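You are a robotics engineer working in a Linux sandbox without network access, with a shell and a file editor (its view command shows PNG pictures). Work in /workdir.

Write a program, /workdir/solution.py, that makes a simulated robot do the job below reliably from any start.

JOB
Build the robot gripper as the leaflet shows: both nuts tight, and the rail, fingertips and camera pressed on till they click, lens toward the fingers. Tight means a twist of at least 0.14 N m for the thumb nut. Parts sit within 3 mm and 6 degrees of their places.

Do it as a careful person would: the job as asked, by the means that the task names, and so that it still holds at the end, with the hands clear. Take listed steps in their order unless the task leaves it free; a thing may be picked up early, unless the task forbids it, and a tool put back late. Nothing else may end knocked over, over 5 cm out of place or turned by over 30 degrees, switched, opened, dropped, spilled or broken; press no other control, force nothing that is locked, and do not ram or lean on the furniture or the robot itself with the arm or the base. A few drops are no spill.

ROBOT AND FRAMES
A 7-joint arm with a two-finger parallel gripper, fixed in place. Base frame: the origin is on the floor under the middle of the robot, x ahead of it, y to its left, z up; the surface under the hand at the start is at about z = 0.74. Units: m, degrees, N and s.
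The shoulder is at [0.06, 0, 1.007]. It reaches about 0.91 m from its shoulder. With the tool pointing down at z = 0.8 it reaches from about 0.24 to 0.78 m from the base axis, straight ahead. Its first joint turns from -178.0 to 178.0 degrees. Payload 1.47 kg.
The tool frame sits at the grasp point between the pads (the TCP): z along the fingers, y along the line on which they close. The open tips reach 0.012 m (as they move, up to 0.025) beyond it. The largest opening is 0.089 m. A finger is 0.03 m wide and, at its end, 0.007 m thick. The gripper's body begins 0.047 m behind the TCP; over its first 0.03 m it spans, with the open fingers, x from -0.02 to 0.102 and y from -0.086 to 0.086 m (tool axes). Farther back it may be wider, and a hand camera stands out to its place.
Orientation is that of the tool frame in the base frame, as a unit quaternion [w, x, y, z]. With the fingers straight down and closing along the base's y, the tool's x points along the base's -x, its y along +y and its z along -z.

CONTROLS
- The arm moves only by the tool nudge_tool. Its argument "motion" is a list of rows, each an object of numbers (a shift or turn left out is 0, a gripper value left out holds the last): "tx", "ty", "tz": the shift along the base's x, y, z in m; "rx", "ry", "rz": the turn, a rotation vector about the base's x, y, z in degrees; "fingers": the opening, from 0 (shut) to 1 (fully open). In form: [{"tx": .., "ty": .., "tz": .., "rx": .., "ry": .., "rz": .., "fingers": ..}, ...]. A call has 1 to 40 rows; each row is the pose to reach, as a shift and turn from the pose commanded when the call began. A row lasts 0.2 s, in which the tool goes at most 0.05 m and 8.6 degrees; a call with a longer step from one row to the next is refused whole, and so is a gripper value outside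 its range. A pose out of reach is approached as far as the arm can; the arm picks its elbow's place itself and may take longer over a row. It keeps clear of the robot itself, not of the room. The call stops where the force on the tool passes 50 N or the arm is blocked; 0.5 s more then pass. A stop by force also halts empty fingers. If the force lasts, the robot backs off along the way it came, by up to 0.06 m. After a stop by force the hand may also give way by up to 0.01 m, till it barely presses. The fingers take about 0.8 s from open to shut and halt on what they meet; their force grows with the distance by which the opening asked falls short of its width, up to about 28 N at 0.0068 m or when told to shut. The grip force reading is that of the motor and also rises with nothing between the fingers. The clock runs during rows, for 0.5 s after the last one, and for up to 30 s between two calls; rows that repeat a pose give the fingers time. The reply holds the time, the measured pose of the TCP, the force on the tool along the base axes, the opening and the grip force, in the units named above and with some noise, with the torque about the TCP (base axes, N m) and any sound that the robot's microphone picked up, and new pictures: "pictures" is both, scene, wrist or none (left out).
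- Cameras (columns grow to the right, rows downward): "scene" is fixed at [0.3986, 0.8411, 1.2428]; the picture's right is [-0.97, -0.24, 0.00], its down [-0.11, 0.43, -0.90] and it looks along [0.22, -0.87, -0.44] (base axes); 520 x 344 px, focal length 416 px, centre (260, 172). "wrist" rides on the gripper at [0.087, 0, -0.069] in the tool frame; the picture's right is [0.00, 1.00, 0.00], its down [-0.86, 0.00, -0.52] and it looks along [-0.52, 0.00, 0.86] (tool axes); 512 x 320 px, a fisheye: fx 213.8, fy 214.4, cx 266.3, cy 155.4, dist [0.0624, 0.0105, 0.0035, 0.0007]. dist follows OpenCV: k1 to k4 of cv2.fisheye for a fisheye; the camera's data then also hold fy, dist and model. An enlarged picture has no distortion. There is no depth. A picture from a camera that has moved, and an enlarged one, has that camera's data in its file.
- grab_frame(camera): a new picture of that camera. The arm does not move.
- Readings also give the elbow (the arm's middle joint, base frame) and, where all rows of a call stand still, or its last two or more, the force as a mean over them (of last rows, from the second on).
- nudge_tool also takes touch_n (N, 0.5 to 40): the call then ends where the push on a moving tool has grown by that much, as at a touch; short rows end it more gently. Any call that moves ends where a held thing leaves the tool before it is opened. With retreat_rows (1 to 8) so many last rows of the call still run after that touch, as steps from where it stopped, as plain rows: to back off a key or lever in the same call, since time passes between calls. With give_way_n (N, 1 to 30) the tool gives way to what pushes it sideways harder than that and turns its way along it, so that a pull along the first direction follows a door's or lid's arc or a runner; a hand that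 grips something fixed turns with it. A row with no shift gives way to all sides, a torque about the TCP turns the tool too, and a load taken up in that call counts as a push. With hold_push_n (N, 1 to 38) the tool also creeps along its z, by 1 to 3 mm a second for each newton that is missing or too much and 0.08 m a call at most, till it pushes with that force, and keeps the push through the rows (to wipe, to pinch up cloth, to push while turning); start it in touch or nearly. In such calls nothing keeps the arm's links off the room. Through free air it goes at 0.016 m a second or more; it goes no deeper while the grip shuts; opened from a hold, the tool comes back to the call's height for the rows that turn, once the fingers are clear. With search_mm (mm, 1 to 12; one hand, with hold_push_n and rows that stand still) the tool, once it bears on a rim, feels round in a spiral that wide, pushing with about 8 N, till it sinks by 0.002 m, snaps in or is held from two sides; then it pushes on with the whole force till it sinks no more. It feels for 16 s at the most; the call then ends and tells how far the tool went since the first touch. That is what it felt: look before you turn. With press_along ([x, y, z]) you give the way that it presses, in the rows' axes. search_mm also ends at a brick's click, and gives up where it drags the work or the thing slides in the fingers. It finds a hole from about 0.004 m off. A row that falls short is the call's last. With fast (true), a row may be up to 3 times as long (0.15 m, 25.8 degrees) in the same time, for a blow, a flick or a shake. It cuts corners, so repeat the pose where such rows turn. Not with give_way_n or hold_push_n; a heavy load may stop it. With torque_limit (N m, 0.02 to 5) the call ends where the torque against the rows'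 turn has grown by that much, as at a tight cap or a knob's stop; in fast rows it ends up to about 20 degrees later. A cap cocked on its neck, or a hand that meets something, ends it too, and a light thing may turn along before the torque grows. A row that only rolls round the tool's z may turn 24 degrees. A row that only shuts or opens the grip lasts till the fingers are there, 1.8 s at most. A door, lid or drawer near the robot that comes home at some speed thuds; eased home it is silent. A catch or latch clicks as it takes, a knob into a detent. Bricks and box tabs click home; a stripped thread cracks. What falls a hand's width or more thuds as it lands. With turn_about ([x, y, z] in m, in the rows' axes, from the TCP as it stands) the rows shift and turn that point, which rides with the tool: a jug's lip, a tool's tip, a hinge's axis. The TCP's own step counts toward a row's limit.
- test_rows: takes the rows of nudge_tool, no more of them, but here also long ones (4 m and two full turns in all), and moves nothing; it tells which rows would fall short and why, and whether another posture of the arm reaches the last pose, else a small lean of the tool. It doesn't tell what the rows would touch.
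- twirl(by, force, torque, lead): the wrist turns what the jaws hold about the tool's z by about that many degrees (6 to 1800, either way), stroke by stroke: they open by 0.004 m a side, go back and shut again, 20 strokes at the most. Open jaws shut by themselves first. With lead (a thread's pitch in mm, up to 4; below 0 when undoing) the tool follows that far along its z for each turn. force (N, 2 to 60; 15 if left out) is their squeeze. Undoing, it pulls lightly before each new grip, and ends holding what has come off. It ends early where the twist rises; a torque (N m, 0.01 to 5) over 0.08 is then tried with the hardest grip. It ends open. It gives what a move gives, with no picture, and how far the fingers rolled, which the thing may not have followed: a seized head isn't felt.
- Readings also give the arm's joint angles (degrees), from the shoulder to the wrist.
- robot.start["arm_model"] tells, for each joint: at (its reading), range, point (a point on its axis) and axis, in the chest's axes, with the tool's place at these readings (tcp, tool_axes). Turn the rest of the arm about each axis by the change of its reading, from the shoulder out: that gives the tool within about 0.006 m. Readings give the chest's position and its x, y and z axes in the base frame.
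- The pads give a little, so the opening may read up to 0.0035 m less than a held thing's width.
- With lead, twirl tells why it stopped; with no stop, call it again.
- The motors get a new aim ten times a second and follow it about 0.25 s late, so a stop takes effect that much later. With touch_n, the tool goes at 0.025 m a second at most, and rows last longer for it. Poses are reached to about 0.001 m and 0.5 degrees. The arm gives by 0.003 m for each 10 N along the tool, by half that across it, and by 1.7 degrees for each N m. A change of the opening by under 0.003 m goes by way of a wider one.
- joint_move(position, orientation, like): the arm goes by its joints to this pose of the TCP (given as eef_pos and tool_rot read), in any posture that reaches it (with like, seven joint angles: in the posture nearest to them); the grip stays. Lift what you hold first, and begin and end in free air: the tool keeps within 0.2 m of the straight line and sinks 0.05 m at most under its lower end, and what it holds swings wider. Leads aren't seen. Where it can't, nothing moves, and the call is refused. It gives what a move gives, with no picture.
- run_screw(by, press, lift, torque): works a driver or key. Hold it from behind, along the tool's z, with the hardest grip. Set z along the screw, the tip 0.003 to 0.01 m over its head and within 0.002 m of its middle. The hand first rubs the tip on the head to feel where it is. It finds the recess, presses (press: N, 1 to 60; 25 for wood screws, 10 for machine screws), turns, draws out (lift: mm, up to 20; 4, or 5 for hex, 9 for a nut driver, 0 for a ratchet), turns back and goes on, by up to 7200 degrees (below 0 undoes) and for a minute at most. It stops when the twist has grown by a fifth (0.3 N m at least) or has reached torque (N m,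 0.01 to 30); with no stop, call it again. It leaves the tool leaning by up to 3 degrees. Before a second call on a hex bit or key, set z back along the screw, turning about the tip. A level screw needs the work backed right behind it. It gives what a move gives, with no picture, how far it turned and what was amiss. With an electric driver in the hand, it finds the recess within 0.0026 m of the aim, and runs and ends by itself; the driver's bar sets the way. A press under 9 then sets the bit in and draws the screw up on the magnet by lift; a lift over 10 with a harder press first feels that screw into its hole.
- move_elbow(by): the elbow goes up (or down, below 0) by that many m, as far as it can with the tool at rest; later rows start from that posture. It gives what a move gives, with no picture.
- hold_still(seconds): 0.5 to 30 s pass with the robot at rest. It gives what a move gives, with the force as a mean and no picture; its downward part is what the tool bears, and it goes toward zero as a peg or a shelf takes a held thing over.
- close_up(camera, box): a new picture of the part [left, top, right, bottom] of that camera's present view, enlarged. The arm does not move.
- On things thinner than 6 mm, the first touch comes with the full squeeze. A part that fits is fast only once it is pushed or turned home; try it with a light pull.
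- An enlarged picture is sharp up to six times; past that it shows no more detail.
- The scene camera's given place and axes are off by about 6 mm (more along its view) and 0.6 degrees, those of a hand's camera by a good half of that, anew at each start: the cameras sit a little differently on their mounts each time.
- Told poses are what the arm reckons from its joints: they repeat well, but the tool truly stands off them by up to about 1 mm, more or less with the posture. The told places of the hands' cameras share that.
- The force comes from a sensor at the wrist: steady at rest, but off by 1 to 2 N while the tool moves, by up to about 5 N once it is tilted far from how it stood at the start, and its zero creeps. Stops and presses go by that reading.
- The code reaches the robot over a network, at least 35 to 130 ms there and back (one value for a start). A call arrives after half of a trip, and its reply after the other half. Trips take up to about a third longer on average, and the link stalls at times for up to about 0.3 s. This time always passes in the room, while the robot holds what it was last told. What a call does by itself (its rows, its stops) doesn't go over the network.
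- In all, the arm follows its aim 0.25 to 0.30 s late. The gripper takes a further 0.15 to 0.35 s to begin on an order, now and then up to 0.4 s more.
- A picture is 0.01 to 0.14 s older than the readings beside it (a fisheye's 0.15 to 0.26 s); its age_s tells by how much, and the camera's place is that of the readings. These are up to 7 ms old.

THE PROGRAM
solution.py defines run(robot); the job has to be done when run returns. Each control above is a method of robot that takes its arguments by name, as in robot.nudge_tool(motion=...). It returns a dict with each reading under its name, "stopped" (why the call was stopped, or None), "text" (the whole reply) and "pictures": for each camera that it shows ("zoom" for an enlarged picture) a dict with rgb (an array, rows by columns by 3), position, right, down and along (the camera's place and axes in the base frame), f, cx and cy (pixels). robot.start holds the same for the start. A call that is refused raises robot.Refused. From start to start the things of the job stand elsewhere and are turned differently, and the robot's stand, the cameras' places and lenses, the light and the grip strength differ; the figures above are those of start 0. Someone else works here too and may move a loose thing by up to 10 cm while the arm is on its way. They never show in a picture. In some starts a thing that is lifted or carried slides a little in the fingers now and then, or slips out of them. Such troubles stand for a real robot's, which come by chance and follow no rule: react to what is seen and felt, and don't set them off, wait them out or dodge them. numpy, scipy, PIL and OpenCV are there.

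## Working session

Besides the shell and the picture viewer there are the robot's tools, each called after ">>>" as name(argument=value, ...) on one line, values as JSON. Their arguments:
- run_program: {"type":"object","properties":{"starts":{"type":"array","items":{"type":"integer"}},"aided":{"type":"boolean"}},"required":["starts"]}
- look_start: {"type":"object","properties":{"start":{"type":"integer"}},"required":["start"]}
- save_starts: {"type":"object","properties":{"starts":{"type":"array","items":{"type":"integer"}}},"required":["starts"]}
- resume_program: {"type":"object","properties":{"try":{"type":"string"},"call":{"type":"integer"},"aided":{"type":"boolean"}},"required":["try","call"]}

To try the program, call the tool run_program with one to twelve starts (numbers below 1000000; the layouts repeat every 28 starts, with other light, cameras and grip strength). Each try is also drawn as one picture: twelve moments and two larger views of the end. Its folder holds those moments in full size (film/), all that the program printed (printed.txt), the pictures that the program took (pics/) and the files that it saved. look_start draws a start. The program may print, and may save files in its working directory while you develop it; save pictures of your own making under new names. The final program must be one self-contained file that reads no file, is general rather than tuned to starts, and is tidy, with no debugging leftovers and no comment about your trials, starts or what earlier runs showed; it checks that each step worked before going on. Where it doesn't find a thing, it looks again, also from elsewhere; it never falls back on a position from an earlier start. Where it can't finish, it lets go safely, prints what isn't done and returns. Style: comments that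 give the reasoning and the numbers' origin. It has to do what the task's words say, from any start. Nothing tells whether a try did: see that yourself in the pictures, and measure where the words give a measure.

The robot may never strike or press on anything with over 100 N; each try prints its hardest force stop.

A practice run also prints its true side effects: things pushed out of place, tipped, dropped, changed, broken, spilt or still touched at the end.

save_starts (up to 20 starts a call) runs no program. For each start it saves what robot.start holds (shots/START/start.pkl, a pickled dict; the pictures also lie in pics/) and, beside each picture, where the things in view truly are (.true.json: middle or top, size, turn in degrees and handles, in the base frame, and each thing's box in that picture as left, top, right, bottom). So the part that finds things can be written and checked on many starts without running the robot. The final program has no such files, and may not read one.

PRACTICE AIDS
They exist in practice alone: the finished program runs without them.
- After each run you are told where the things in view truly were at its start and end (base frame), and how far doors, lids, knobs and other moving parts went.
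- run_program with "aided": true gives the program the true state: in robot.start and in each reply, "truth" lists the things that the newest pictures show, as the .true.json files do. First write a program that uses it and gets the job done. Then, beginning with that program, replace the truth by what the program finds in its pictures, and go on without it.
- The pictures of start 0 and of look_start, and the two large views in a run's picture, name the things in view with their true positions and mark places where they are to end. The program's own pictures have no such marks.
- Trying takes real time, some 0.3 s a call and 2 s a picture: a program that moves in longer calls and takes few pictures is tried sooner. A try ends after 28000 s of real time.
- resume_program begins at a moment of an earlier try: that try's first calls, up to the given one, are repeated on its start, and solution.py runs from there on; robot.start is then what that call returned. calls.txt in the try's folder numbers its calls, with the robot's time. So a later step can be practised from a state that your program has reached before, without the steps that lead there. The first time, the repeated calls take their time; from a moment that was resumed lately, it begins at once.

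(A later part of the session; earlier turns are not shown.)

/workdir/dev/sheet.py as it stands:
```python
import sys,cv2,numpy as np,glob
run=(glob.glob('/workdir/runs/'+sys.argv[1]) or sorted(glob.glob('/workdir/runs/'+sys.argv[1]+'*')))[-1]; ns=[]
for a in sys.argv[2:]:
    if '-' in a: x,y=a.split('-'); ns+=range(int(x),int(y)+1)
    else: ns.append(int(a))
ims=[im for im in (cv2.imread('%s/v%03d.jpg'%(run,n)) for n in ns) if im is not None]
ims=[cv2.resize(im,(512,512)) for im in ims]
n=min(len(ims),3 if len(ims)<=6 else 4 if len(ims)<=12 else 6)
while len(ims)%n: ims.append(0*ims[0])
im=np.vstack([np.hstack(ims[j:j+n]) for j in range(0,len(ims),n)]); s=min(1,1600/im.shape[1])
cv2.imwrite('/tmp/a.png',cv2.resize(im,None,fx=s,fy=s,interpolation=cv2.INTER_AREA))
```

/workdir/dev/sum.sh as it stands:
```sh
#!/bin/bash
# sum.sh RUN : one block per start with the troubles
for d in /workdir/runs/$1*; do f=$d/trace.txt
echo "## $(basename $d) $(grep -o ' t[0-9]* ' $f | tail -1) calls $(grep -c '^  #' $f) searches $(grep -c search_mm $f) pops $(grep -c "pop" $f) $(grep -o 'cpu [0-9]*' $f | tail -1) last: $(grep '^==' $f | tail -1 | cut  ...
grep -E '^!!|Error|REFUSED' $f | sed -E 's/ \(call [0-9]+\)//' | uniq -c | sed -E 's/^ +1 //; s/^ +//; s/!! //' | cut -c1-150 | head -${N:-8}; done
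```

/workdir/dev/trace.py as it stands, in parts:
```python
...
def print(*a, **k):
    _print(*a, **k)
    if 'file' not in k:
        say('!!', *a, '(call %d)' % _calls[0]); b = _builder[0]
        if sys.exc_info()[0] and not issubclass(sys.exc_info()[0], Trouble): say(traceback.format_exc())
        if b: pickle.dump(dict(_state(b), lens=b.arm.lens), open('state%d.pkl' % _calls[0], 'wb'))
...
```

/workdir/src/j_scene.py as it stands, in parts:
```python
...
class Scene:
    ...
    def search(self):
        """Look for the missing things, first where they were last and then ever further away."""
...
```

```bash
cd /workdir && cp -r src /tmp/src_017 && dev/sum.sh 017 && grep -n "== first nut" runs/017_start32/trace.txt | head -3; sed -n "$(grep -n '== first nut' runs/017_start32/trace.txt | head -1 | cut -d: -f1),+110p" runs/017_start32/trace.txt | cut -c1-190
```

```text
## 017_start29  t910  calls 209 searches 3 pops 0 cpu 125 last: camera  try 2 (call 283) cpu 125
At the first slider: the slider left the fingers.
At the camera: the camera left the fingers.
At the camera: the camera lies otherwise than it seemed.
The gripper is built.
## 017_start32  t513  calls 188 searches 0 pops 0 cpu 100 last: first nut  try 15 (call 254) cpu 100
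At the first nut: the nut does not come tight.
14 At the first nut: the nut is held off the axis that it is to turn about.
Not done: first nut, second nut, servo, rail, crank, first slider, second slider, first link, second link, first finger, second finger, first fingerti
## 017_start33  t907  calls 217 searches 5 pops 1 cpu 51 last: camera  try 0 (call 273) cpu 51
At the first nut: the nut is held off the axis that it is to turn about.
The gripper is built.
## 017_start35  t1099  calls 219 searches 4 pops 0 cpu 55 last: camera  try 0 (call 280) cpu 55
At the rail: the rail lies otherwise than it seemed.
At the second link: the link left the fingers.
At the first finger: the finger left the fingers.
The gripper is built.
## 017_start39  t1130  calls 264 searches 5 pops 1 cpu 165 last: camera  try 0 (call 349) cpu 165
At the second link: the link lies otherwise than it seemed.
2 At the post: there is no free way for the hand.
At the post: the post does not sit in the fingers as it should.
While setting a part down: the post does not sit in the fingers as it should.
At the post: the post does not sit in the fingers as it should.
While setting a part down: the post does not sit in the fingers as it should.
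The gripper is built.
## 017_start48  t984  calls 236 searches 5 pops 0 cpu 88 last: camera  try 0 (call 304) cpu 88
At the rail: the rail lies otherwise than it seemed.
At the second slider: the fingers did not close on the slider.
At the second slider: the slider is not where it was.
The gripper is built.
## 017_start51  t886  calls 223 searches 4 pops 1 cpu 55 last: camera  try 0 (call 281) cpu 55
The gripper is built.
## 017_start52  t610  calls 200 searches 0 pops 0 cpu 131 last: first nut  try 15 (call 281) cpu 131
At the housing: the housing left the fingers.
At the housing: the work is not where it was.
At the first nut: the nut is not where it was.
6 At the first nut: the nut is held off the axis that it is to turn about.
2 At the first nut: as the nut is held, the hand has no room at its seat.
7 At the first nut: the nut is held off the axis that it is to turn about.
Not done: first nut, second nut, servo, rail, crank, first slider, second slider, first link, second link, first finger, second finger, first fingerti
28:== first nut  try 0 (call 27) cpu 12
63:== first nut  try 1 (call 46) cpu 17
77:== first nut  try 2 (call 56) cpu 22
== first nut  try 0 (call 27) cpu 12
 take nut cost0.1 w22 lean0 tcp[-0.    0.   27.67]
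  #28 t56 7r d[-89.  179.8 -14.8] f0.35  -> went[-89.6 180.4 -15. ] z822.9 F[ 0.4  0.  -0.1] gap30.4
  wide v13 nut: share 0.74 n53 d[ 0.   0.4 -0. ] r[-0. -0. -0.]
  #30 t59 14r d[ -0.2  -0.  -55.1] touch_n=4 -> went[  0.7   0.2 -55.6] z767.3 F[ 0.5 -0.2  0.1] gap30.4
  #31 t61 1r d[0. 0. 0.] f0.00  -> went[ 0.  -0.1  0.2] z767.5 F[0.2 0.  0. ] gap22.0
 put_in first nut 
  #32 t63 11r d[  87.6 -241.8   40.9]  -> went[  87.8 -241.7   40.9] z808.4 F[-0.2  0.  -0.2] gap22.0
  fit v14 nut: share 0.84 n62 d[-0.   0.   0.1] r[0.1 0.5 0. ]
  wide v14 nut: share 0.96 n70 d[-1.   0.1  1.2] r[-0.1  0.4 -0.1]
  wide v14 build: share 0.95 n164 d[-0.6  0.3 -0. ] r[-0.  0. -0.]
  fit v14 foot: share 0.91 n41 d[ 0.2  0.1 -0. ] r[ 0.   0.  -0.1]
  #34 t65 2r d[ 1.4  0.3 -2.8]  -> went[ 0.9 -0.1 -3.1] z805.3 F[-0.4  0.2 -0.3] gap22.0
  #35 t67 16r d[  0.    0.1 -18.9] touch_n=4 -> went[ 0.9  0.  -7.8] z797.5 F[ 0.4 -0.1  0.6] gap22.0 STOP row 11: touch
  #36 t88 twirl by=1800 force=20 torque=0.2 lead=1.25 -> went[-0.7  1.1 -3.4] z794.1 F[0.1 0.1 0.6] gap0.0 STOP the grip shut on nothing {'fingers rolled': 180.0, 'strokes': 2}
     j [6.9, 39.9, -11.7, 90.3, 9.7, 51.2, -6.4] [0.02, 0.0, -0.01]
  wide v15 build: share 0.99 n132 d[ 0.6 -1.  -0. ] r[ 0.   0.  -0.4]
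  fit v15 foot: share 1.00 n34 d[-0.1  0.2 -0. ] r[ 0.   0.  -0.1]
  wide v15 nut: share 0.62 n2 d[0.  0.  0.4] r[-0.  0. -0.]
  #38 t89 4r d[-2.8 -1.4  0.4] touch_n=3 -> went[-3.1 -1.4  1.1] z795.2 F[ 0.  -0.5  0. ] gap0.0
  #39 t92 twirl by=1800 force=20 torque=0.2 lead=1.25 -> went[0.1 0.2 0. ] z795.2 F[ 0.2 -0.4  0. ] gap0.0 STOP the jaws are shut, and hold nothing {'fingers rolled': 0.0, 'strokes': 0}
     j [6.9, 39.2, -11.8, 91.2, 9.7, 50.9, -6.6] [0.07, 0.03, -0.01]
  wide v16 build: share 0.99 n139 d[-0.2 -0.1 -0. ] r[0. 0. 0.]
  fit v16 foot: share 1.00 n32 d[0. 0. 0.] r[ 0.  0. -0.]
  wide v16 nut: share 0.45 n4 d[ 0.   0.  -1.3] r[-0.  0. -0.]
  #41 t93 1r d[0. 0. 0.] f0.35  -> went[ 0.   0.  -0.1] z795.1 F[ 0.  -0.4  0. ] gap30.8
  #42 t94 3r d[ 0.2 -0.1 34.9]  -> went[ 0.7 -0.4 35.2] z830.3 F[ 0.4 -0.4  0.1] gap30.8
!! At the first nut: the nut does not come tight. (call 42)
  #43 t96 7r d[-60.   27.5 147.9] f1.00  -> went[-60.7  28.2 147.8] z978.1 F[-0.3 -0.4  0. ] gap88.8
  detect(1 scans): new ['nut r0.50 z750 up[-0.8  0.1  0.6]']; missing []
 inspect all
  #45 t98 6r d[  32.4   35.7 -114.1] f1.00  -> went[  32.8   35.  -114.8] z863.3 F[0.2 0.  0.5] gap88.8
  wide v18 build: share 0.75 n578 d[-0.2 -0.  -0. ] r[-0.  -0.   0.1]
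  fit v18 foot: share 0.72 n219 d[ 0.1 -0.2 -0. ] r[0.  0.  0.3]
  fit v18 housing: share 0.86 n400 d[-0. -0. -0.] r[-0.   0.  -0.1]
== first nut  try 1 (call 46) cpu 17
 take nut cost4.2 w22 lean10 tcp[ 3.71  0.   29.61]
  #47 t105 6r d[149.4  15.7 -40. ] f0.35  -> went[149.4  16.1 -39.2] z824.1 F[-0.1  0.  -0.2] gap31.2
  wide v19 nut: share 0.84 n71 d[-0.2  0.3 -0. ] r[-0.  0. -0.]
  #49 t108 14r d[  9.3  -0.5 -54.2] touch_n=4 -> went[  9.1  -0.4 -54.8] z769.3 F[-0.1 -0.3  0.3] gap31.2
  #50 t110 1r d[0. 0. 0.] f0.00  -> went[0. 0. 0.] z769.3 F[-0.5  0.  -0.1] gap21.6
 set_down  
  #51 t113 13r d[-344.9  -11.5   13.8]  -> went[-345.   -11.5   13.6] z782.9 F[ 0.4  0.1 -0.2] gap21.6
  fit v20 nut: share 0.78 n60 d[-0.2  0.1 -0. ] r[-0.1  0.5  0. ]
  wide v20 nut: share 0.99 n74 d[-1.   0.   0.9] r[-0.   0.1  0.1]
  #53 t115 6r d[ 0.9  0.1 -9.8] touch_n=3 -> went[ 1.  -0.6 -9.7] z773.2 F[ 0.4 -0.1  0.2] gap21.6
  #54 t117 19r d[  0.    0.2 -11. ] touch_n=2 -> went[ 0.1  0.4 -3.8] z769.4 F[ 0.3 -0.1  0.2] gap21.6 STOP row 10: touch
  #55 t118 1r d[0. 0. 0.] f0.34  -> went[-0.2  0.   0. ] z769.4 F[ 0.1  0.2 -0.1] gap30.8
  #56 t120 3r d[-6.  -0.5 34.5]  -> went[-5.5 -0.5 34.8] z804.2 F[-0.1  0.  -0.4] gap30.8
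== first nut  try 2 (call 56) cpu 22
 take nut cost-1.9 w22 lean0 tcp[-0.    0.   27.67]
  #57 t126 4r d[ 8.9  1.  18.7] f0.35  -> went[ 8.6  1.5 18.1] z822.3 F[0.  0.3 0.1] gap30.8
  wide v21 nut: share 0.82 n67 d[-0.4 -0.   0. ] r[ 0.  0. -0.]
  #59 t130 14r d[  0.3  -0.1 -54.9] touch_n=4 -> went[  0.5  -0.3 -54.9] z767.4 F[ 0.5 -0.1  0.2] gap30.8
  #60 t131 1r d[0. 0. 0.] f0.00  -> went[-0.1  0.   0.1] z767.5 F[0.1 0.  0.6] gap21.6
 put_in first nut 
  #61 t134 10r d[209.7 -67.3  40.9]  -> went[209.7 -67.5  41.2] z808.7 F[-0.2  0.1 -0.3] gap21.6
  fit v22 nut: share 0.87 n61 d[-0.   0.1  0.1] r[0.  0.8 0. ]
  wide v22 nut: share 0.98 n66 d[-0.9  0.1  1.1] r[ 0.2  1.1 -0. ]
  wide v22 build: share 0.96 n168 d[0.2 0.  0. ] r[0.  0.  0.1]
  fit v22 foot: share 0.88 n39 d[ 0.2  0.5 -0. ] r[ 0.   0.  -0.2]
  #63 t135 2r d[ 1.5 -0.2 -3. ]  -> went[ 1.8  0.  -3.5] z805.2 F[ 0.   0.2 -0.6] gap21.6
  #64 t137 16r d[ -0.1  -0.  -18.9] touch_n=4 -> went[-0.4 -0.5 -9.6] z795.6 F[ 0.1 -0.1  0.2] gap21.2 STOP row 10: touch
  #65 t139 5r d[ 0.   0.  13.9] touch_n=20 -> went[ 0.   0.  14.3] z809.9 F[-0.2 -0.2 -0.6] gap21.2
  fit v23 nut: share 0.96 n62 d[-1.2 -0.   0. ] r[-0.   0.1 -0. ]
  wide v23 nut: share 0.99 n64 d[-1.7 -0.1  0.6] r[-0.2  0.3 -0. ]
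  wide v23 build: share 0.97 n177 d[ 0.2 -0.  -0. ] r[-0.   0.  -0.1]
  fit v23 foot: share 0.92 n39 d[-0.1 -0.2 -0. ] r[0. 0. 0.]
!! At the first nut: the nut is held off the axis that it is to turn about. (call 66)
 put_aside 
 set_down 
  #67 t142 9r d[-209.    27.9  -27.1]  -> went[-209.7   28.4  -27.6] z782.3 F[-0.1 -0.1 -0.2] gap21.2
  fit v24 nut: share 0.98 n63 d[ 0.1 -0.  -0. ] r[-0.  -0.1 -0. ]
  wide v24 nut: share 0.99 n64 d[-0.4 -0.   0.5] r[-0.   0.1 -0.1]
  #69 t144 6r d[  0.1  -0.2 -10.9] touch_n=3 -> went[  0.6  -0.4 -11.1] z771.2 F[ 0.4  0.2 -0.3] gap21.2
  #70 t146 19r d[ -0.   -0.  -10.9] touch_n=2 -> went[ 0.4  0.  -3.6] z767.6 F[ 0.5 -0.2  0.2] gap21.2 STOP row 9: touch
  #71 t147 1r d[0. 0. 0.] f0.34  -> went[-0.1  0.   0. ] z767.6 F[ 0.2 -0.2  0. ] gap30.4
  #72 t148 3r d[ 0.7  0.1 35. ]  -> went[ 0.3 -0.4 34.7] z802.3 F[ 0.3 -0.3 -0.5] gap30.4
 inspect all
  #73 t150 7r d[179.1  35.2  61.4] f1.00  -> went[179.6  35.2  61. ] z863.3 F[-0.2 -0.1 -0.4] gap88.8
  wide v25 build: share 0.81 n621 d[-0.  -0.3 -0. ] r[-0.   0.  -0.1]
  fit v25 foot: share 0.83 n250 d[ 0.1 -0.2 -0. ] r[0.  0.  0.2]
  fit v25 housing: share 0.87 n400 d[ 0.  0. -0.] r[-0.  0.  0.]
== first nut  try 3 (call 74) cpu 28
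 take nut cost-1.9 w22 lean0 tcp[-0.    0.   27.67]
  #75 t158 7r d[-182.5  -35.3  -41.1] f0.35  -> went[-182.8  -34.9  -40.7] z822.6 F[ 0.2 -0.6 -0.1] gap30.8
  wide v26 nut: share 0.86 n71 d[-1.4 -0.3  0. ] r[0. 0. 0.]
  #77 t161 14r d[  1.5   0.2 -55. ] touch_n=4 -> went[  1.7   0.  -54.9] z767.7 F[ 0.2 -0.2 -0.5] gap30.8
  #78 t162 1r d[0. 0. 0.] f0.00  -> went[0. 0. 0.] z767.7 F[ 0.2  0.  -0.1] gap21.2
 put_in first nut 
  #79 t165 10r d[208.3 -27.9  40.9]  -> went[208.2 -27.2  40.2] z807.9 F[-0.2  0.1  0.1] gap21.2
  fit v27 nut: share 0.83 n53 d[-0.3  0.1  0.1] r[-0.   0.1 -0. ]
  wide v27 nut: share 0.98 n63 d[-1.5  0.   1.4] r[ 0.   0.6 -0.1]
  wide v27 build: share 0.98 n166 d[-0.   0.2 -0. ] r[0. 0. 0.]
  fit v27 foot: share 0.91 n40 d[-0.   0.4 -0. ] r[ 0.   0.  -0.1]
  #81 t166 2r d[ 2.3 -0.2 -2.4]  -> went[ 2.4 -0.7 -1.7] z806.2 F[ 0.2 -0.2 -0.3] gap21.2
  #82 t169 16r d[ -0.   0. -19.] touch_n=4 -> went[ -0.6   0.  -10.7] z795.5 F[-1.7  0.1 -0.4] gap21.2 STOP row 10: touch
  #83 t170 5r d[ 0.   0.  14.5] touch_n=20 -> went[ 0.8  0.3 14.7] z810.2 F[ 0.  -0.4  0. ] gap21.2
  fit v28 nut: share 0.97 n63 d[-1.2 -0.  -0. ] r[-0.   0.2  0. ]
  wide v28 nut: share 0.97 n63 d[-1.3  0.   0.1] r[-0.   0.5  0. ]
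  wide v28 build: share 0.95 n167 d[-0.1  0.2 -0. ] r[-0.  0.  0.]
  fit v28 foot: share 0.92 n38 d[-0.1 -0.1 -0. ] r[0. 0. 0.]
!! At the first nut: the nut is held off the axis that it is to turn about. (call 84)
 put_aside 
 set_down 
  #85 t173 9r d[-208.7   27.8  -27. ]  -> went[-209.3   28.   -27.2] z783.0 F[-0.1 -0.2 -0.2] gap21.2
  fit v29 nut: share 0.96 n62 d[ 0.1 -0.   0. ] r[-0.   0.2 -0. ]
  wide v29 nut: share 0.96 n62 d[-0.2 -0.   0.3] r[-0.   0.4 -0. ]
  #87 t175 6r d[ -0.   -0.1 -11. ] touch_n=3 -> went[  0.5  -0.7 -10.7] z772.3 F[ 0.3 -0.1 -0.3] gap21.2
  #88 t178 19r d[ -0.1   0.1 -11.1] touch_n=2 -> went[ 0.1  0.2 -4.7] z767.6 F[ 0.1 -0.1  0.4] gap21.2 STOP row 11: touch
  #89 t179 1r d[0. 0. 0.] f0.34  -> went[0. 0. 0.] z767.6 F[0.2 0.  0.2] gap30.4
```

```bash
cd /workdir && cat dev/holds.py; python dev/holds.py 017 2>&1 | cut -c1-170 | head -150
```

```text
import sys,glob,re,numpy as np
P=re.compile(r'(fit|wide) v(\d+) (\w+): share ([\d.]+) n(\d+) d\[([^\]]*)\] r\[([^\]]*)\]')
n=0
for d in sorted(glob.glob('/workdir/runs/'+sys.argv[1]+'*')):
    L=open(d+'/trace.txt').read().split('\n'); first=False
    for a,b in zip(L,L[1:]):
        if a.startswith(' take'): first=True
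        A,B=P.search(a),P.search(b)
        if A and B and A[1]=='fit' and B[1]=='wide' and A[2]==B[2] and A[3]==B[3] and first:
            first=False; n+=1
            f=lambda s:np.array(s.split(),float)
            if abs(f(A[6])[0])>1.0 or abs(f(A[7])[1])>1.6 or float(B[4])>float(A[4])+.04 or float(A[4])<.8:
                print(d[-7:],'v'+A[2],A[3],'firm',A[4],'n'+A[5],f(A[6]),f(A[7]),' slid',B[4],f(B[6]),f(B[7]))
print(n)
start29 v30 nut firm 0.89 n68 [0.1 0.  0.1] [-0.1  0.3  0. ]  slid 0.95 [-0.5 -0.   0.8] [-0.3  0.4  0.1]
start29 v41 crank firm 0.49 n67 [ 0.4 -0.  -0. ] [-0.  -0.5  0.6]  slid 0.68 [2.5 0.1 3.7] [-0.8 -5.7  0.8]
start29 v61 finger firm 0.95 n112 [-0.7 -0.2 -0. ] [-0.9  0.2  0.2]  slid 1.00 [-2.6 -0.3  1. ] [-1.5  2.6 -0.4]
start29 v86 camera firm 0.82 n120 [0.3 0.  0.1] [-0.  -1.2 -0. ]  slid 0.99 [-0.3  0.   0.9] [ 0.1 -0.5 -0. ]
start32 v14 nut firm 0.84 n62 [-0.   0.   0.1] [0.1 0.5 0. ]  slid 0.96 [-1.   0.1  1.2] [-0.1  0.4 -0.1]
start32 v20 nut firm 0.78 n60 [-0.2  0.1 -0. ] [-0.1  0.5  0. ]  slid 0.99 [-1.   0.   0.9] [-0.   0.1  0.1]
start32 v22 nut firm 0.87 n61 [-0.   0.1  0.1] [0.  0.8 0. ]  slid 0.98 [-0.9  0.1  1.1] [ 0.2  1.1 -0. ]
start32 v27 nut firm 0.83 n53 [-0.3  0.1  0.1] [-0.   0.1 -0. ]  slid 0.98 [-1.5  0.   1.4] [ 0.   0.6 -0.1]
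start32 v40 nut firm 0.74 n48 [-0.  -0.   0.1] [-0.1  0.2 -0. ]  slid 0.97 [-1.5 -0.   2.2] [-0.2  0.9 -0. ]
start32 v44 nut firm 0.73 n47 [-0.5  0.1  0. ] [0.1 0.3 0.1]  slid 0.94 [-1.7  0.   2. ] [0.3 1.3 0.1]
start32 v48 nut firm 0.84 n57 [-0.1  0.   0.1] [0.1 0.3 0. ]  slid 0.93 [-1.1  0.   1.3] [ 0.  -0.1  0.1]
start32 v52 nut firm 0.83 n57 [0.3 0.  0.1] [ 0.1  0.6 -0. ]  slid 0.96 [-1.1  0.   1.8] [ 0.   0.3 -0. ]
start32 v56 nut firm 0.74 n51 [-0.2  0.   0.1] [ 0.   0.3 -0. ]  slid 0.94 [-1.7  0.1  2. ] [-0.1  0.8  0. ]
start32 v60 nut firm 0.74 n51 [-0.1  0.   0.1] [ 0.   0.3 -0. ]  slid 0.93 [-1.2  0.   1.5] [ 0.1  0.7 -0.1]
start32 v64 nut firm 0.88 n57 [0.1 0.1 0.1] [ 0.   0.7 -0. ]  slid 0.98 [-1.3  0.   1.7] [-0.1  1.2  0. ]
start32 v69 nut firm 0.84 n54 [-0.1  0.1  0.1] [ 0.   0.8 -0. ]  slid 0.97 [-1.3  0.1  1.5] [-0.   0.8 -0. ]
start33 v14 nut firm 0.88 n63 [-0.2  0.1  0.1] [-0.1  0.5  0. ]  slid 0.98 [-1. -0.  1.] [-0.1  0.7 -0.1]
start33 v19 nut firm 0.91 n59 [0.5 0.1 0.1] [ 0.   0.9 -0. ]  slid 0.96 [-0.   0.   0.6] [ 0.2  0.9 -0. ]
start33 v50 finger firm 0.55 n86 [ 0.1 -0.6  0. ] [ 0.2  0.7 -0.1]  slid 0.92 [ 2.8 -0.3  3.4] [-0.4 -3.2 -0.5]
start35 v12 housing firm 0.86 n360 [-0.1  0.1  0.3] [ 0.  0. -0.]  slid 0.97 [-0.4  0.1  1. ] [ 0.2  0.1 -0. ]
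start35 v15 nut firm 0.88 n67 [ 0.4 -0.   0.1] [ 0.1  1.  -0. ]  slid 0.95 [-0.7 -0.   1.2] [ 0.1  1.1 -0.2]
start35 v22 nut firm 0.87 n66 [0.7 0.1 0.2] [-0.   1.3  0. ]  slid 0.97 [-0.5 -0.   1.3] [ 0.3  0.7 -0.1]
start35 v39 slider firm 0.58 n69 [ 0.6 -0.2 -0. ] [-0.1  0.7  0.3]  slid 0.98 [ 0.8 -0.1  1.4] [-0.1  3.7  0.3]
start35 v62 finger firm 0.88 n132 [-0.7  0.   0.1] [ 0.1  0.6 -0.1]  slid 0.96 [-2.   0.   1.5] [0.1 1.5 0. ]
start35 v66 finger firm 0.72 n61 [0.5 0.2 0.1] [ 0.2 -0.4  0.1]  slid 0.90 [-1.6  0.1  2.6] [ 0.8 -0.1  0.3]
start35 v79 camera firm 0.71 n88 [ 0.3 -0.   0.1] [-0.3 -0.4  0. ]  slid 0.98 [-1.6  0.3  2.3] [-0.6  0.7 -0.2]
start39 v31 nut firm 0.64 n50 [-0.2  0.   0. ] [-0.   0.1 -0. ]  slid 0.74 [-2.3 -0.1  2.6] [-0.1 -1.  -0. ]
start39 v65 finger firm 0.80 n122 [ 0.9 -0.4 -0. ] [-0.7 -0.7  0.5]  slid 0.92 [-1.2 -0.6  2.9] [-0.4  2.   1. ]
start39 v69 finger firm 0.88 n43 [-0.7  0.1  0. ] [ 0.2  0.3 -0.3]  slid 0.97 [-3.3  0.1  2.3] [ 0.6 -0.6 -0.3]
start39 v82 post firm 0.47 n63 [-0.1  0.1  0. ] [ 0.   0.2 -0. ]  slid 0.47 [-0.4  0.   0.4] [0.1 0.1 0. ]
start39 v87 post firm 0.43 n60 [0.1 0.  0. ] [0.  0.1 0.3]  slid 0.44 [-0.  -0.   0.1] [0.  0.1 0.3]
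start39 v97 camera firm 0.91 n134 [0.  0.1 0. ] [-0.1 -1.2  0.1]  slid 0.97 [-0.5  0.1  0.8] [-0.1 -0.7  0.3]
start48 v51 slider firm 0.88 n144 [ 0.1 -0.   0. ] [0.  0.6 0.4]  slid 0.94 [-0.3 -0.   0.6] [-0.1  0.7  0.5]
start48 v64 finger firm 0.80 n115 [-0.   0.3 -0.1] [-0.5 -0.1 -0. ]  slid 0.92 [ 2.4 -0.1 -2.1] [-0.6 -1.9  0.3]
start51 v20 nut firm 0.74 n43 [-0.   0.1 -0. ] [ 0.   0.4 -0. ]  slid 0.96 [-0.6  0.   0.7] [0.1 1.  0.1]
start51 v22 nut firm 0.87 n56 [-0.5  0.1  0.1] [ 0.   0.5 -0. ]  slid 0.99 [-1.1  0.1  0.8] [0.1 0.7 0. ]
start51 v27 servo firm 0.64 n97 [ 0.8  0.1 -0.1] [ 0.1 -0.1 -0.1]  slid 0.64 [ 0.9  0.1 -0.2] [ 0.2 -0.2  0. ]
start51 v50 finger firm 0.87 n135 [ 1.3 -0.6  0.1] [-0.4 -2.   0. ]  slid 0.88 [ 1.8 -0.5  0.2] [-0.4 -2.7  0. ]
start51 v57 finger firm 0.86 n100 [ 0.5 -0.  -0.1] [ 0.   0.5 -0.2]  slid 0.98 [ 4.1  0.2 -3.1] [ 0.2 -3.7 -0.3]
start51 v74 camera firm 0.82 n90 [0.2 0.4 0.3] [ 0.1 -0.3  0.3]  slid 0.99 [-0.8  0.3  1.6] [-0.1  0.5  0. ]
start52 v31 housing firm 0.89 n371 [0.5 0.1 0.3] [0.  0.1 0. ]  slid 0.95 [0.1 0.1 0.9] [0.2 0.3 0.1]
start52 v37 nut firm 0.77 n49 [-0.3 -0.   0.1] [ 0.  1. -0.]  slid 0.98 [-2.6  0.   2.5] [-0.3  0.8  0.2]
start52 v41 nut firm 0.85 n57 [-0.  -0.   0.1] [-0.   1.2 -0. ]  slid 0.99 [-2.3 -0.   2.4] [-0.4  0.7  0.1]
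start52 v45 nut firm 0.72 n47 [-0.2  0.1  0.1] [ 0.  -0.1  0. ]  slid 0.96 [-1.7  0.   2.4] [-0.1  1.2  0.1]
start52 v49 nut firm 0.74 n48 [0.3 0.  0.1] [ 0.  -0.2  0. ]  slid 0.97 [-1.4 -0.   2.7] [-0.2  1.8  0. ]
start52 v53 nut firm 0.85 n57 [-0.3  0.   0.1] [ 0.   2.2 -0. ]  slid 0.89 [-2.8  0.   3. ] [-0.  -0.4  0.1]
start52 v57 nut firm 0.86 n57 [-0.3 -0.   0.1] [-0.   2.1  0. ]  slid 0.89 [-2.5  0.   2.5] [-0.2  0.2  0. ]
start52 v61 nut firm 0.76 n52 [-0.8 -0.   0.1] [-0.   1.2  0. ]  slid 0.96 [-3.  -0.   2.8] [ 0.1 -0.4  0.1]
start52 v65 nut firm 0.78 n53 [-0.3  0.   0.1] [-0.1  0.9  0. ]  slid 0.95 [-2.5 -0.   2.7] [ 0.1 -0.4  0.1]
start52 v69 nut firm 0.75 n52 [-0.5 -0.   0.1] [ 0.1 -0.2 -0. ]  slid 0.95 [-2.2  0.   2.2] [-0.3  0.7  0.1]
start52 v73 nut firm 0.71 n49 [-0.2  0.   0.1] [-0. -0.  0.]  slid 0.93 [-1.9  0.   2.3] [-0.1  0.8  0.1]
start52 v77 nut firm 0.77 n50 [ 0.  -0.1  0.1] [ 0.1  0.6 -0. ]  slid 0.99 [-2.  -0.   2.3] [-0.4  1.   0. ]
start52 v81 nut firm 0.75 n48 [ 0.2 -0.   0.1] [ 0.   1.3 -0. ]  slid 0.98 [-2.   0.   2.4] [-0.3  1.2  0. ]
start52 v85 nut firm 0.72 n46 [ 0.1 -0.   0.1] [ 0.  -0.1 -0. ]  slid 0.97 [-1.4 -0.   2.3] [-0.2  1.1  0. ]
start52 v89 nut firm 0.71 n46 [-0.1 -0.   0.1] [ 0.  -0.2  0. ]  slid 0.96 [-1.5 -0.   2.1] [-0.3  0.7 -0. ]
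156
```

```bash
cd /workdir && python dev/sheet.py 017_start32 13-16 21-23 27 && cat src/d_hand.py
```

```text
# ---------------------------------------------------------------------------
# The hand: its shape in the tool frame (mm), and the camera's true place on it
# ---------------------------------------------------------------------------

FULL_GAP = 0.089


def tip_reach(gap):
    """How far the fingers end beyond the TCP. They swing on 55 mm links, from 25 mm shut to 12 mm open."""
    return (math.sqrt(55 ** 2 - (gap / MM / 2 - 9) ** 2) - 29.8) * MM


def hand_boxes(gap):
    """The fingers and the rest of the hand, as two lists of boxes (x, y and z ranges in mm)."""
    g, tip = gap / MM / 2, tip_reach(gap) / MM
    knuckle = 58 + 0.62 * g
    fingers = [((-16, 16), (g, g + 7), (tip - 20, tip)), ((-15, 15), (g, g + 13), (tip - 48, tip - 18))]
    linkage = [((-18, 18), (g + 2, g + 33), (tip - 70, tip - 42)), ((-9, 9), (g + 20, knuckle), (-90, -32 - 0.4 * g))]
    fingers, linkage = ([(x, sorted(np.multiply(y, s)), z) for x, y, z in boxes for s in SIDES]
                        for boxes in (fingers, linkage))
    body = [((-25, 25), (-52, 52), (-80, -47)), ((-38, 38), (-52, 52), (-150, -80)), ((-59, -35), (-25, 25), (-127, -76)),
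            ((69, 108), (-15, 15), (-99, -57)), ((35, 75), (-6, 6), (-125, -85)), ((-46, 46), (-62, 62), (-215, -150))]
    return fingers, linkage + body


class Boxes:
    """A shape made of boxes along the axes."""

    def __init__(self, boxes):
        self.low, self.high = np.moveaxis(np.array(boxes, float) * MM, -1, 0)

    def hides(self, points, eye):
        way = (eye - points)[:, None] + 1e-9
        a, b = (self.low - points[:, None]) / way, (self.high - points[:, None]) / way
        return (np.maximum(np.minimum(a, b).max(-1), 0) < np.minimum(np.maximum(a, b).min(-1), 1)).any(1)


def hand_shadow(gap):
    """What of the hand stands before its own camera, made 1 mm fatter but for the pads' faces."""
    fingers, rest = hand_boxes(gap)
    return Boxes([np.add(box, ((-1, 1), (-0.3, 1) if box[1][0] >= 0 else (-1, 0.3), (0, 0.5)))
                  for box in fingers + rest[:2]] + [rest[4]])


class FingerOutline:
    """The straight stretches of the open fingers' outline, as the hand camera sees them."""
    # From and to, for one finger: x, y from the pad's face, and z from the tip.
    LINES = (((-14.45, 0, -37), (-14.45, 0, -7)), ((-10, 0, -0.87), (10, 0, -0.87)),
             ((15.06, 2.8, -0.85), (15.06, 6.2, -0.85)), ((16.28, 6.81, -15), (16.28, 6.81, -6)))

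    def __init__(self, gap):
        ends = np.array(self.LINES) * MM + (0, gap / 2, tip_reach(gap))
        ends = np.vstack([ends * (1, s, 1) for s in SIDES])
        self.points = np.vstack([np.linspace(a, b, 10) for a, b in ends])
        self.tangents = np.repeat(unit(ends[:, 1] - ends[:, 0]), 10, 0)
        self.centre, self.radius = np.zeros(3), gap

    def facing(self, eye):
        return np.ones((2, len(self.points)), bool)

    def hides(self, points, eye):
        return np.zeros(len(points), bool)


def mount_from_fingers(views, gap):
    """The camera's true place on the tool, and how well the pictures bear it out."""
    for view in views:
        # Black-on-black edges within a finger must not distract from its outline.
        view.log = np.maximum(view.log, np.percentile(view.log, 20) + 0.25)
        view.tool = np.eye(4)
        view.place(NOMINAL_MOUNT)
    fits = [fit(views, [(FingerOutline(gap), np.eye(4))], NOMINAL_MOUNT, (4, 4, 4, 0.6, 0.6, 0.6),
                (reach, reach, 4, 3, 2, 1.5, 1, 0.6, 0.5, 0.5)) for reach in (5, 8, 12)]
    best = max(fits, key=lambda f: f.share)
    return inverse(best.motion) @ NOMINAL_MOUNT, best.share
```

View /tmp/a.png

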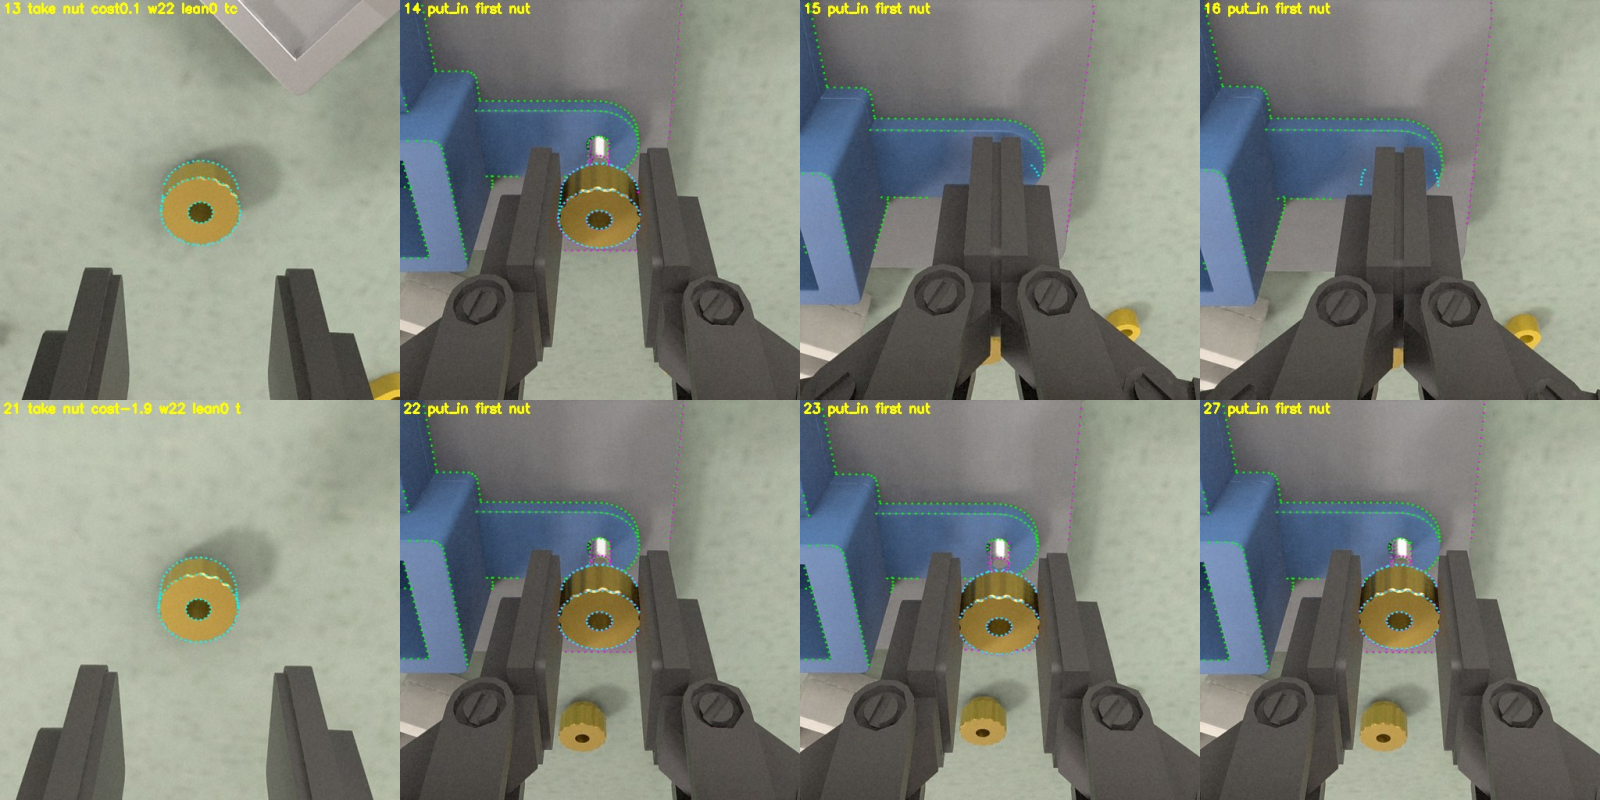

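```bash
cd /workdir && cat > dev/holds2.py <<'EOF'
import sys,glob,re,numpy as np,collections
P=re.compile(r'(fit|wide) v(\d+) (\w+): share ([\d.]+) n(\d+) d\[([^\]]*)\] r\[([^\]]*)\]')
T=collections.defaultdict(lambda:collections.defaultdict(list))
for d in sorted(sum((glob.glob('/workdir/runs/'+a+'*') for a in sys.argv[1:]),[])):
    L=open(d+'/trace.txt').read().split('\n'); first=False
    for a,b in zip(L,L[1:]):
        if a.startswith(' take'): first=int(re.search(r'lean(\d+)',a)[1])<12
        A,B=P.search(a),P.search(b)
        if A and B and A[1]=='fit' and B[1]=='wide' and A[2]==B[2] and A[3]==B[3] and first:
            first=False; f=lambda s:np.array(s.split(),float)
            T[d[-11:]][A[3]].append((f(B[6])[2],f(A[6])[0]))
K='housing nut servo rail crank slider link finger fingertip post camera'.split()
np.set_printoptions(precision=1)
print(' '*12,*['%9s'%k for k in K])
for col in (0,1):
  for d in T: print('%12s'%d,*['%9.1f'%np.median([r[col] for r in T[d][k]]) if T[d][k] else ' '*9 for k in K])
  print()
EOF
python dev/holds2.py 016 017; sed -n "$(grep -n '== housing' runs/017_start52/trace.txt | head -1 | cut -d: -f1),+75p" runs/017_start52/trace.txt | cut -c1-190
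```

```text
               housing       nut     servo      rail     crank    slider      link    finger fingertip      post    camera
 /016_start0       0.0       0.9      -0.1       0.0      -1.3      -0.1       1.6                 0.5                    
 016_start11       0.5       1.0      -0.2       0.5      -0.6      -0.1       0.7       0.2       0.5       0.0          
 /016_start2       0.7       1.4       0.4       0.6       3.8       0.4       1.2      -0.5       1.4      -0.2       1.1
 016_start26       0.3       1.1      -0.3       0.5      -0.8      -0.2       0.9       1.7                              
 /016_start6       0.4       1.1       0.2       6.1      -0.2      -0.1       0.1      -0.1       0.3                    
 /016_start8       0.4       0.8       0.1       0.4      -0.7       0.2       0.8       3.2       0.6      -0.5       1.5
 017_start29       0.2       0.7      -0.4      -0.3       3.7      -0.3       0.3       1.5       0.3      -0.1       0.9
 017_start32       0.4       1.5                                                                                          
 017_start33      -0.1       0.6      -0.6      -0.3      -0.9      -0.4      -1.0      -0.4       0.3      -0.4       1.2
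 017_start35       1.0       1.2       0.6       0.9      -0.4       1.0       1.5       1.5       1.3      -0.3       2.3
 017_start39       0.1       0.6      -0.1      -0.1      -0.3       0.2       0.3       2.3       0.1      -0.3       0.8
 017_start48       0.3       1.3      -0.3       0.1      -1.4       0.1       0.2       1.1       0.4      -1.0       1.5
 017_start51       0.0       0.7      -0.4      -0.2      -1.1      -0.2      -0.3       0.9       0.7      -1.1       1.6
 017_start52       0.9       2.4                                                                                          

 /016_start0      -0.2      -0.6       0.3       0.1      -0.4       0.0      -0.3                -0.6                    
 016_start11       0.4       0.6       0.2       1.2       0.1       0.4       0.5       0.1       0.1       0.5          
 /016_start2       0.4       0.4       0.4       0.1      -0.1       0.4       0.4       0.7       1.1       0.3      -0.2
 016_start26      -0.3      -0.0      -1.0      -1.0       0.5      -0.3      -0.3      -0.3                              
 /016_start6       0.2       0.4      -0.2       0.0       0.1      -0.9      -0.2      -0.6      -0.4                    
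 /016_start8      -0.1      -0.2      -0.3       0.0       0.4      -0.2       0.1      -1.1      -0.3      -0.2      -0.5
 017_start29       0.1       0.2      -0.2      -0.9       0.4       0.3       0.1       0.2      -0.7       0.2       0.3
 017_start32       0.0      -0.2                                                                                          
 017_start33       0.2       0.1       0.1      -0.4      -0.5      -0.5      -0.0       0.1      -0.4      -0.4      -0.4
 017_start35      -0.1       0.6      -0.1      -0.2       0.4       0.3      -0.4      -0.7      -0.3      -0.1       0.3
 017_start39      -0.2      -0.1       0.1      -0.1       0.0       0.1       0.1      -0.7      -0.3      -0.1       0.0
 017_start48      -0.1       0.5      -0.1       0.2       0.6       0.3       0.0      -0.4       0.5      -0.3      -0.2
 017_start51      -0.1      -0.2       0.1       0.2       0.0       0.1       0.1       0.0       0.5      -0.2       0.2
 017_start52       0.5      -0.2                                                                                          

== housing  try 0 (call 25) cpu 39
 take housing cost2.6 w47 lean10 tcp[-3.71  0.   51.4 ]
  #26 t85 7r d[ -50.8  120.7 -132.3] f0.63  -> went[ -51.3  120.9 -132.6] z844.7 F[ 0.1  0.  -0.1] gap56.0
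  wide v14 housing: share 0.96 n407 d[ 0.4  0.8 -0. ] r[-0. -0. -0.]
  #28 t89 14r d[  5.8   8.1 -54. ] touch_n=4 -> went[  5.9   7.5 -53. ] z791.7 F[-0.1 -0.2 -0.1] gap56.0
  #29 t91 1r d[0. 0. 0.] f0.00  -> went[-0.1  0.   0.1] z791.8 F[ 0.1 -0.2 -0.1] gap46.8
 put_in housing 
  #30 t93 25r d[  62.  -267.3   41.2]  -> went[ 25.1 -57.2  24. ] z815.8 F[ 0.4 -0.2  0.7] gap0.0 STOP row 8: the held thing left the tool
!! At the housing: the housing left the fingers. (call 30)
  #31 t95 7r d[-29.3 -21.7 162.2] f1.00  -> went[-30.8 -21.1 161.5] z977.3 F[-0.2  0.1 -0.3] gap88.8
  detect(1 scans): new ['housing r0.73 z758 up[-0. -0.  1.]']; missing []
 inspect foot
  #33 t98 8r d[  37.9 -193.  -134.1] f1.00  -> went[  38.6 -193.4 -134.5] z842.8 F[ 0.2 -0.1  0. ] gap88.8
  wide v16 foot: share 0.53 n166 d[ 0.6 -0.2 -0. ] r[0.  0.  0.2]
  fit v16 foot: share 0.55 n172 d[ 0.1  0.  -0. ] r[0. 0. 0.]
  #35 t102 14r d[29.7 30.2  0.1] f1.00  -> went[29.4 30.7  0.5] z843.3 F[ 0.  -0.2 -0.1] gap88.8
  wide v17 foot: share 0.51 n139 d[ 0.2 -0.2 -0. ] r[ 0.  -0.   0.3]
  fit v17 foot: share 0.51 n139 d[ 0.  0. -0.] r[ 0. -0. -0.]
  #37 t107 21r d[  0.1 -60.1  -0. ] f1.00  -> went[  0.4 -60.1  -0.2] z843.1 F[-0.3  0.  -0.2] gap88.8
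  wide v18 foot: share 0.49 n134 d[ 0.5 -0.5 -0. ] r[0.  0.  0.2]
  fit v18 foot: share 0.49 n136 d[ 0. -0. -0.] r[0. 0. 0.]
  #39 t111 14r d[29.8 30.   0. ] f1.00  -> went[29.1 29.8 -0.1] z843.0 F[-0.1  0.1 -0.1] gap88.8
  wide v19 foot: share 0.68 n187 d[ 0.4 -0.4 -0. ] r[-0.   0.   0.2]
  fit v19 foot: share 0.69 n191 d[-0. -0. -0.] r[-0.  0. -0.]
  fit v19 foot: share 0.68 n188 d[ 0.  0. -0.] r[-0.  0.  0.]
== housing  try 1 (call 40) cpu 47
 take housing cost1.2 w47 lean5 tcp[-7.68 -0.   49.28]
  #41 t116 17r d[-94.4 249.6   0.9] f0.63  -> went[-95.1 250.1   1.6] z844.6 F[0. 0. 0.] gap56.0
  wide v20 housing: share 0.96 n415 d[ 0.2  0.1 -0. ] r[-0.  0. -0.]
  wide v20 housing: share 0.23 n62 d[ 5.3  0.1 -0. ] r[ 0.   0.  -0.6]
  wide v20 housing: share 0.52 n146 d[ 0.3  0.2 -0. ] r[ 0.   0.  -0.1]
  wide v20 housing: share 0.25 n110 d[ 0.4 -5.6 -0. ] r[-0.  -0.   1.4]
  #43 t120 14r d[  3.5   3.7 -54.9] touch_n=4 -> went[  4.6   3.6 -55.1] z789.5 F[0.1 0.  0.1] gap56.0
  #44 t122 1r d[0. 0. 0.] f0.00  -> went[-0.1  0.  -0.2] z789.3 F[0.  0.1 0. ] gap46.8
 put_in housing 
  #45 t128 25r d[  60.6 -246.5   40.9]  -> went[  60.3 -247.1   40.5] z829.8 F[ 0.2  0.  -1. ] gap46.8
  fit v21 housing: share 0.90 n334 d[ 0.4 -0.   0.4] r[-0.2 -0.2  0. ]
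  wide v21 housing: share 0.94 n349 d[ 0.2 -0.1  0.8] r[-0.1 -0.   0.1]
  wide v21 foot: share 0.60 n62 d[-1.8  0.3  0. ] r[-0.   0.   0.2]
  fit v21 foot: share 0.60 n65 d[-0.2 -0.  -0. ] r[ 0.  0. -0.]
  fit v21 foot: share 0.56 n59 d[-0.  0. -0.] r[-0.  0. -0.]
  #47 t129 1r d[0.3 2.6 0.5]  -> went[0.6 3.3 1.3] z831.1 F[ 0.1  0.1 -1.1] gap46.8
  fit v22 housing: share 0.94 n352 d[-0.1 -0.   0.3] r[0.  0.2 0. ]
  wide v22 housing: share 0.95 n353 d[-0.3 -0.   0.5] r[0.1 0.2 0. ]
  wide v22 foot: share 0.45 n50 d[-2.5 -0.  -0. ] r[ 0.   0.  -0.3]
  fit v22 foot: share 0.46 n51 d[ 0.  0. -0.] r[ 0.  0. -0.]
!! At the housing: the work is not where it was. (call 48)
  #49 t130 move_elbow by=0.2 -> went[ 0.  -0.2 -0.3] z830.8 F[ 0.   0.3 -1. ] gap46.8 {'out of reach, approached as far as the arm can': 'row 1'}
     j [47.0, 37.2, -18.0, 89.1, 7.5, 58.0, 117.6] [-0.02, 0.01, -0.01]
  #50 t135 22r d[-38.3 -40.2 147.2]  -> went[-38.5 -40.4 147.5] z978.3 F[ 0.   0.  -0.9] gap46.8
  detect(1 scans): new []; missing ['foot']
  #52 t137 6r d[-112.5  -65.    -0.1]  -> went[-112.6  -64.7   -0.7] z977.6 F[ 0.1  0.4 -0.9] gap46.8
  detect(2 scans): new ['foot r0.60 z755 up[-0.  0.  1.]']; missing []
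 put_aside 
 set_down 
  #54 t141 13r d[ -18.1 -339.5 -173.9]  -> went[ -18.5 -340.2 -173.9] z803.7 F[ 0.1  0.2 -1.1] gap46.8
  fit v25 housing: share 0.95 n354 d[-0.1 -0.   0.1] r[-0.  -0.   0.1]
  wide v25 housing: share 0.95 n353 d[-0.1 -0.   0.2] r[ 0.  -0.   0.1]
  #56 t143 6r d[  0.2   0.1 -10.8] touch_n=3 -> went[  0.2   0.4 -10.4] z793.3 F[ 0.3  0.  -0.8] gap46.8
  #57 t145 19r d[  0.1   0.1 -11. ] touch_n=2 -> went[ 0.5  0.3 -3.7] z789.6 F[ 0.4  0.2 -0.3] gap46.8 STOP row 8: touch
  #58 t147 1r d[0. 0. 0.] f0.63  -> went[0. 0. 0.] z789.6 F[-0.1  0.1 -0.1] gap55.2
  #59 t148 3r d[-2.8  1.3 34.9]  -> went[-2.7  1.3 35. ] z824.6 F[ 0.1  0.1 -0.2] gap55.2
 inspect foot
  #60 t151 13r d[141.5 430.9  18.7] f1.00  -> went[141.3 431.4  18.8] z843.4 F[-0.1 -0.1 -0.1] gap88.8
  wide v26 foot: share 0.51 n141 d[-2.1 -0.  -0. ] r[0.  0.  0.2]
  fit v26 foot: share 0.51 n141 d[-0.  0. -0.] r[0. 0. 0.]
  #62 t155 14r d[30.  29.9 -0. ] f1.00  -> went[30.5 29.2 -0.4] z843.0 F[-0.1  0.  -0.1] gap88.8
  wide v27 foot: share 0.48 n133 d[-2.3  0.1 -0. ] r[ 0.  -0.   0.4]
  fit v27 foot: share 0.53 n146 d[-0.1  0.  -0. ] r[ 0. -0. -0.]
  #64 t160 21r d[ -0.  -59.9   0.1] f1.00  -> went[ -0.6 -59.6   0.1] z843.1 F[ 0.   0.2 -0.1] gap88.8
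  wide v28 foot: share 0.47 n126 d[-2.1 -0.2 -0. ] r[0.  0.  0.2]
  fit v28 foot: share 0.47 n125 d[-0. -0. -0.] r[0. 0. 0.]
  #66 t164 14r d[30. 30.  0.] f1.00  -> went[31.  29.5  0.6] z843.7 F[ 0.   0.  -0.1] gap88.8
  wide v29 foot: share 0.71 n196 d[-2.3  0.1 -0. ] r[-0.   0.   0.2]
  fit v29 foot: share 0.74 n206 d[-0.1  0.  -0. ] r[-0.  0.  0.]
  fit v29 foot: share 0.75 n208 d[-0.  0. -0.] r[-0.  0. -0.]
```

```bash
cd /workdir && python dev/sheet.py 017_start52 16-19 21-22 26 29
```

```text
(no output)
```

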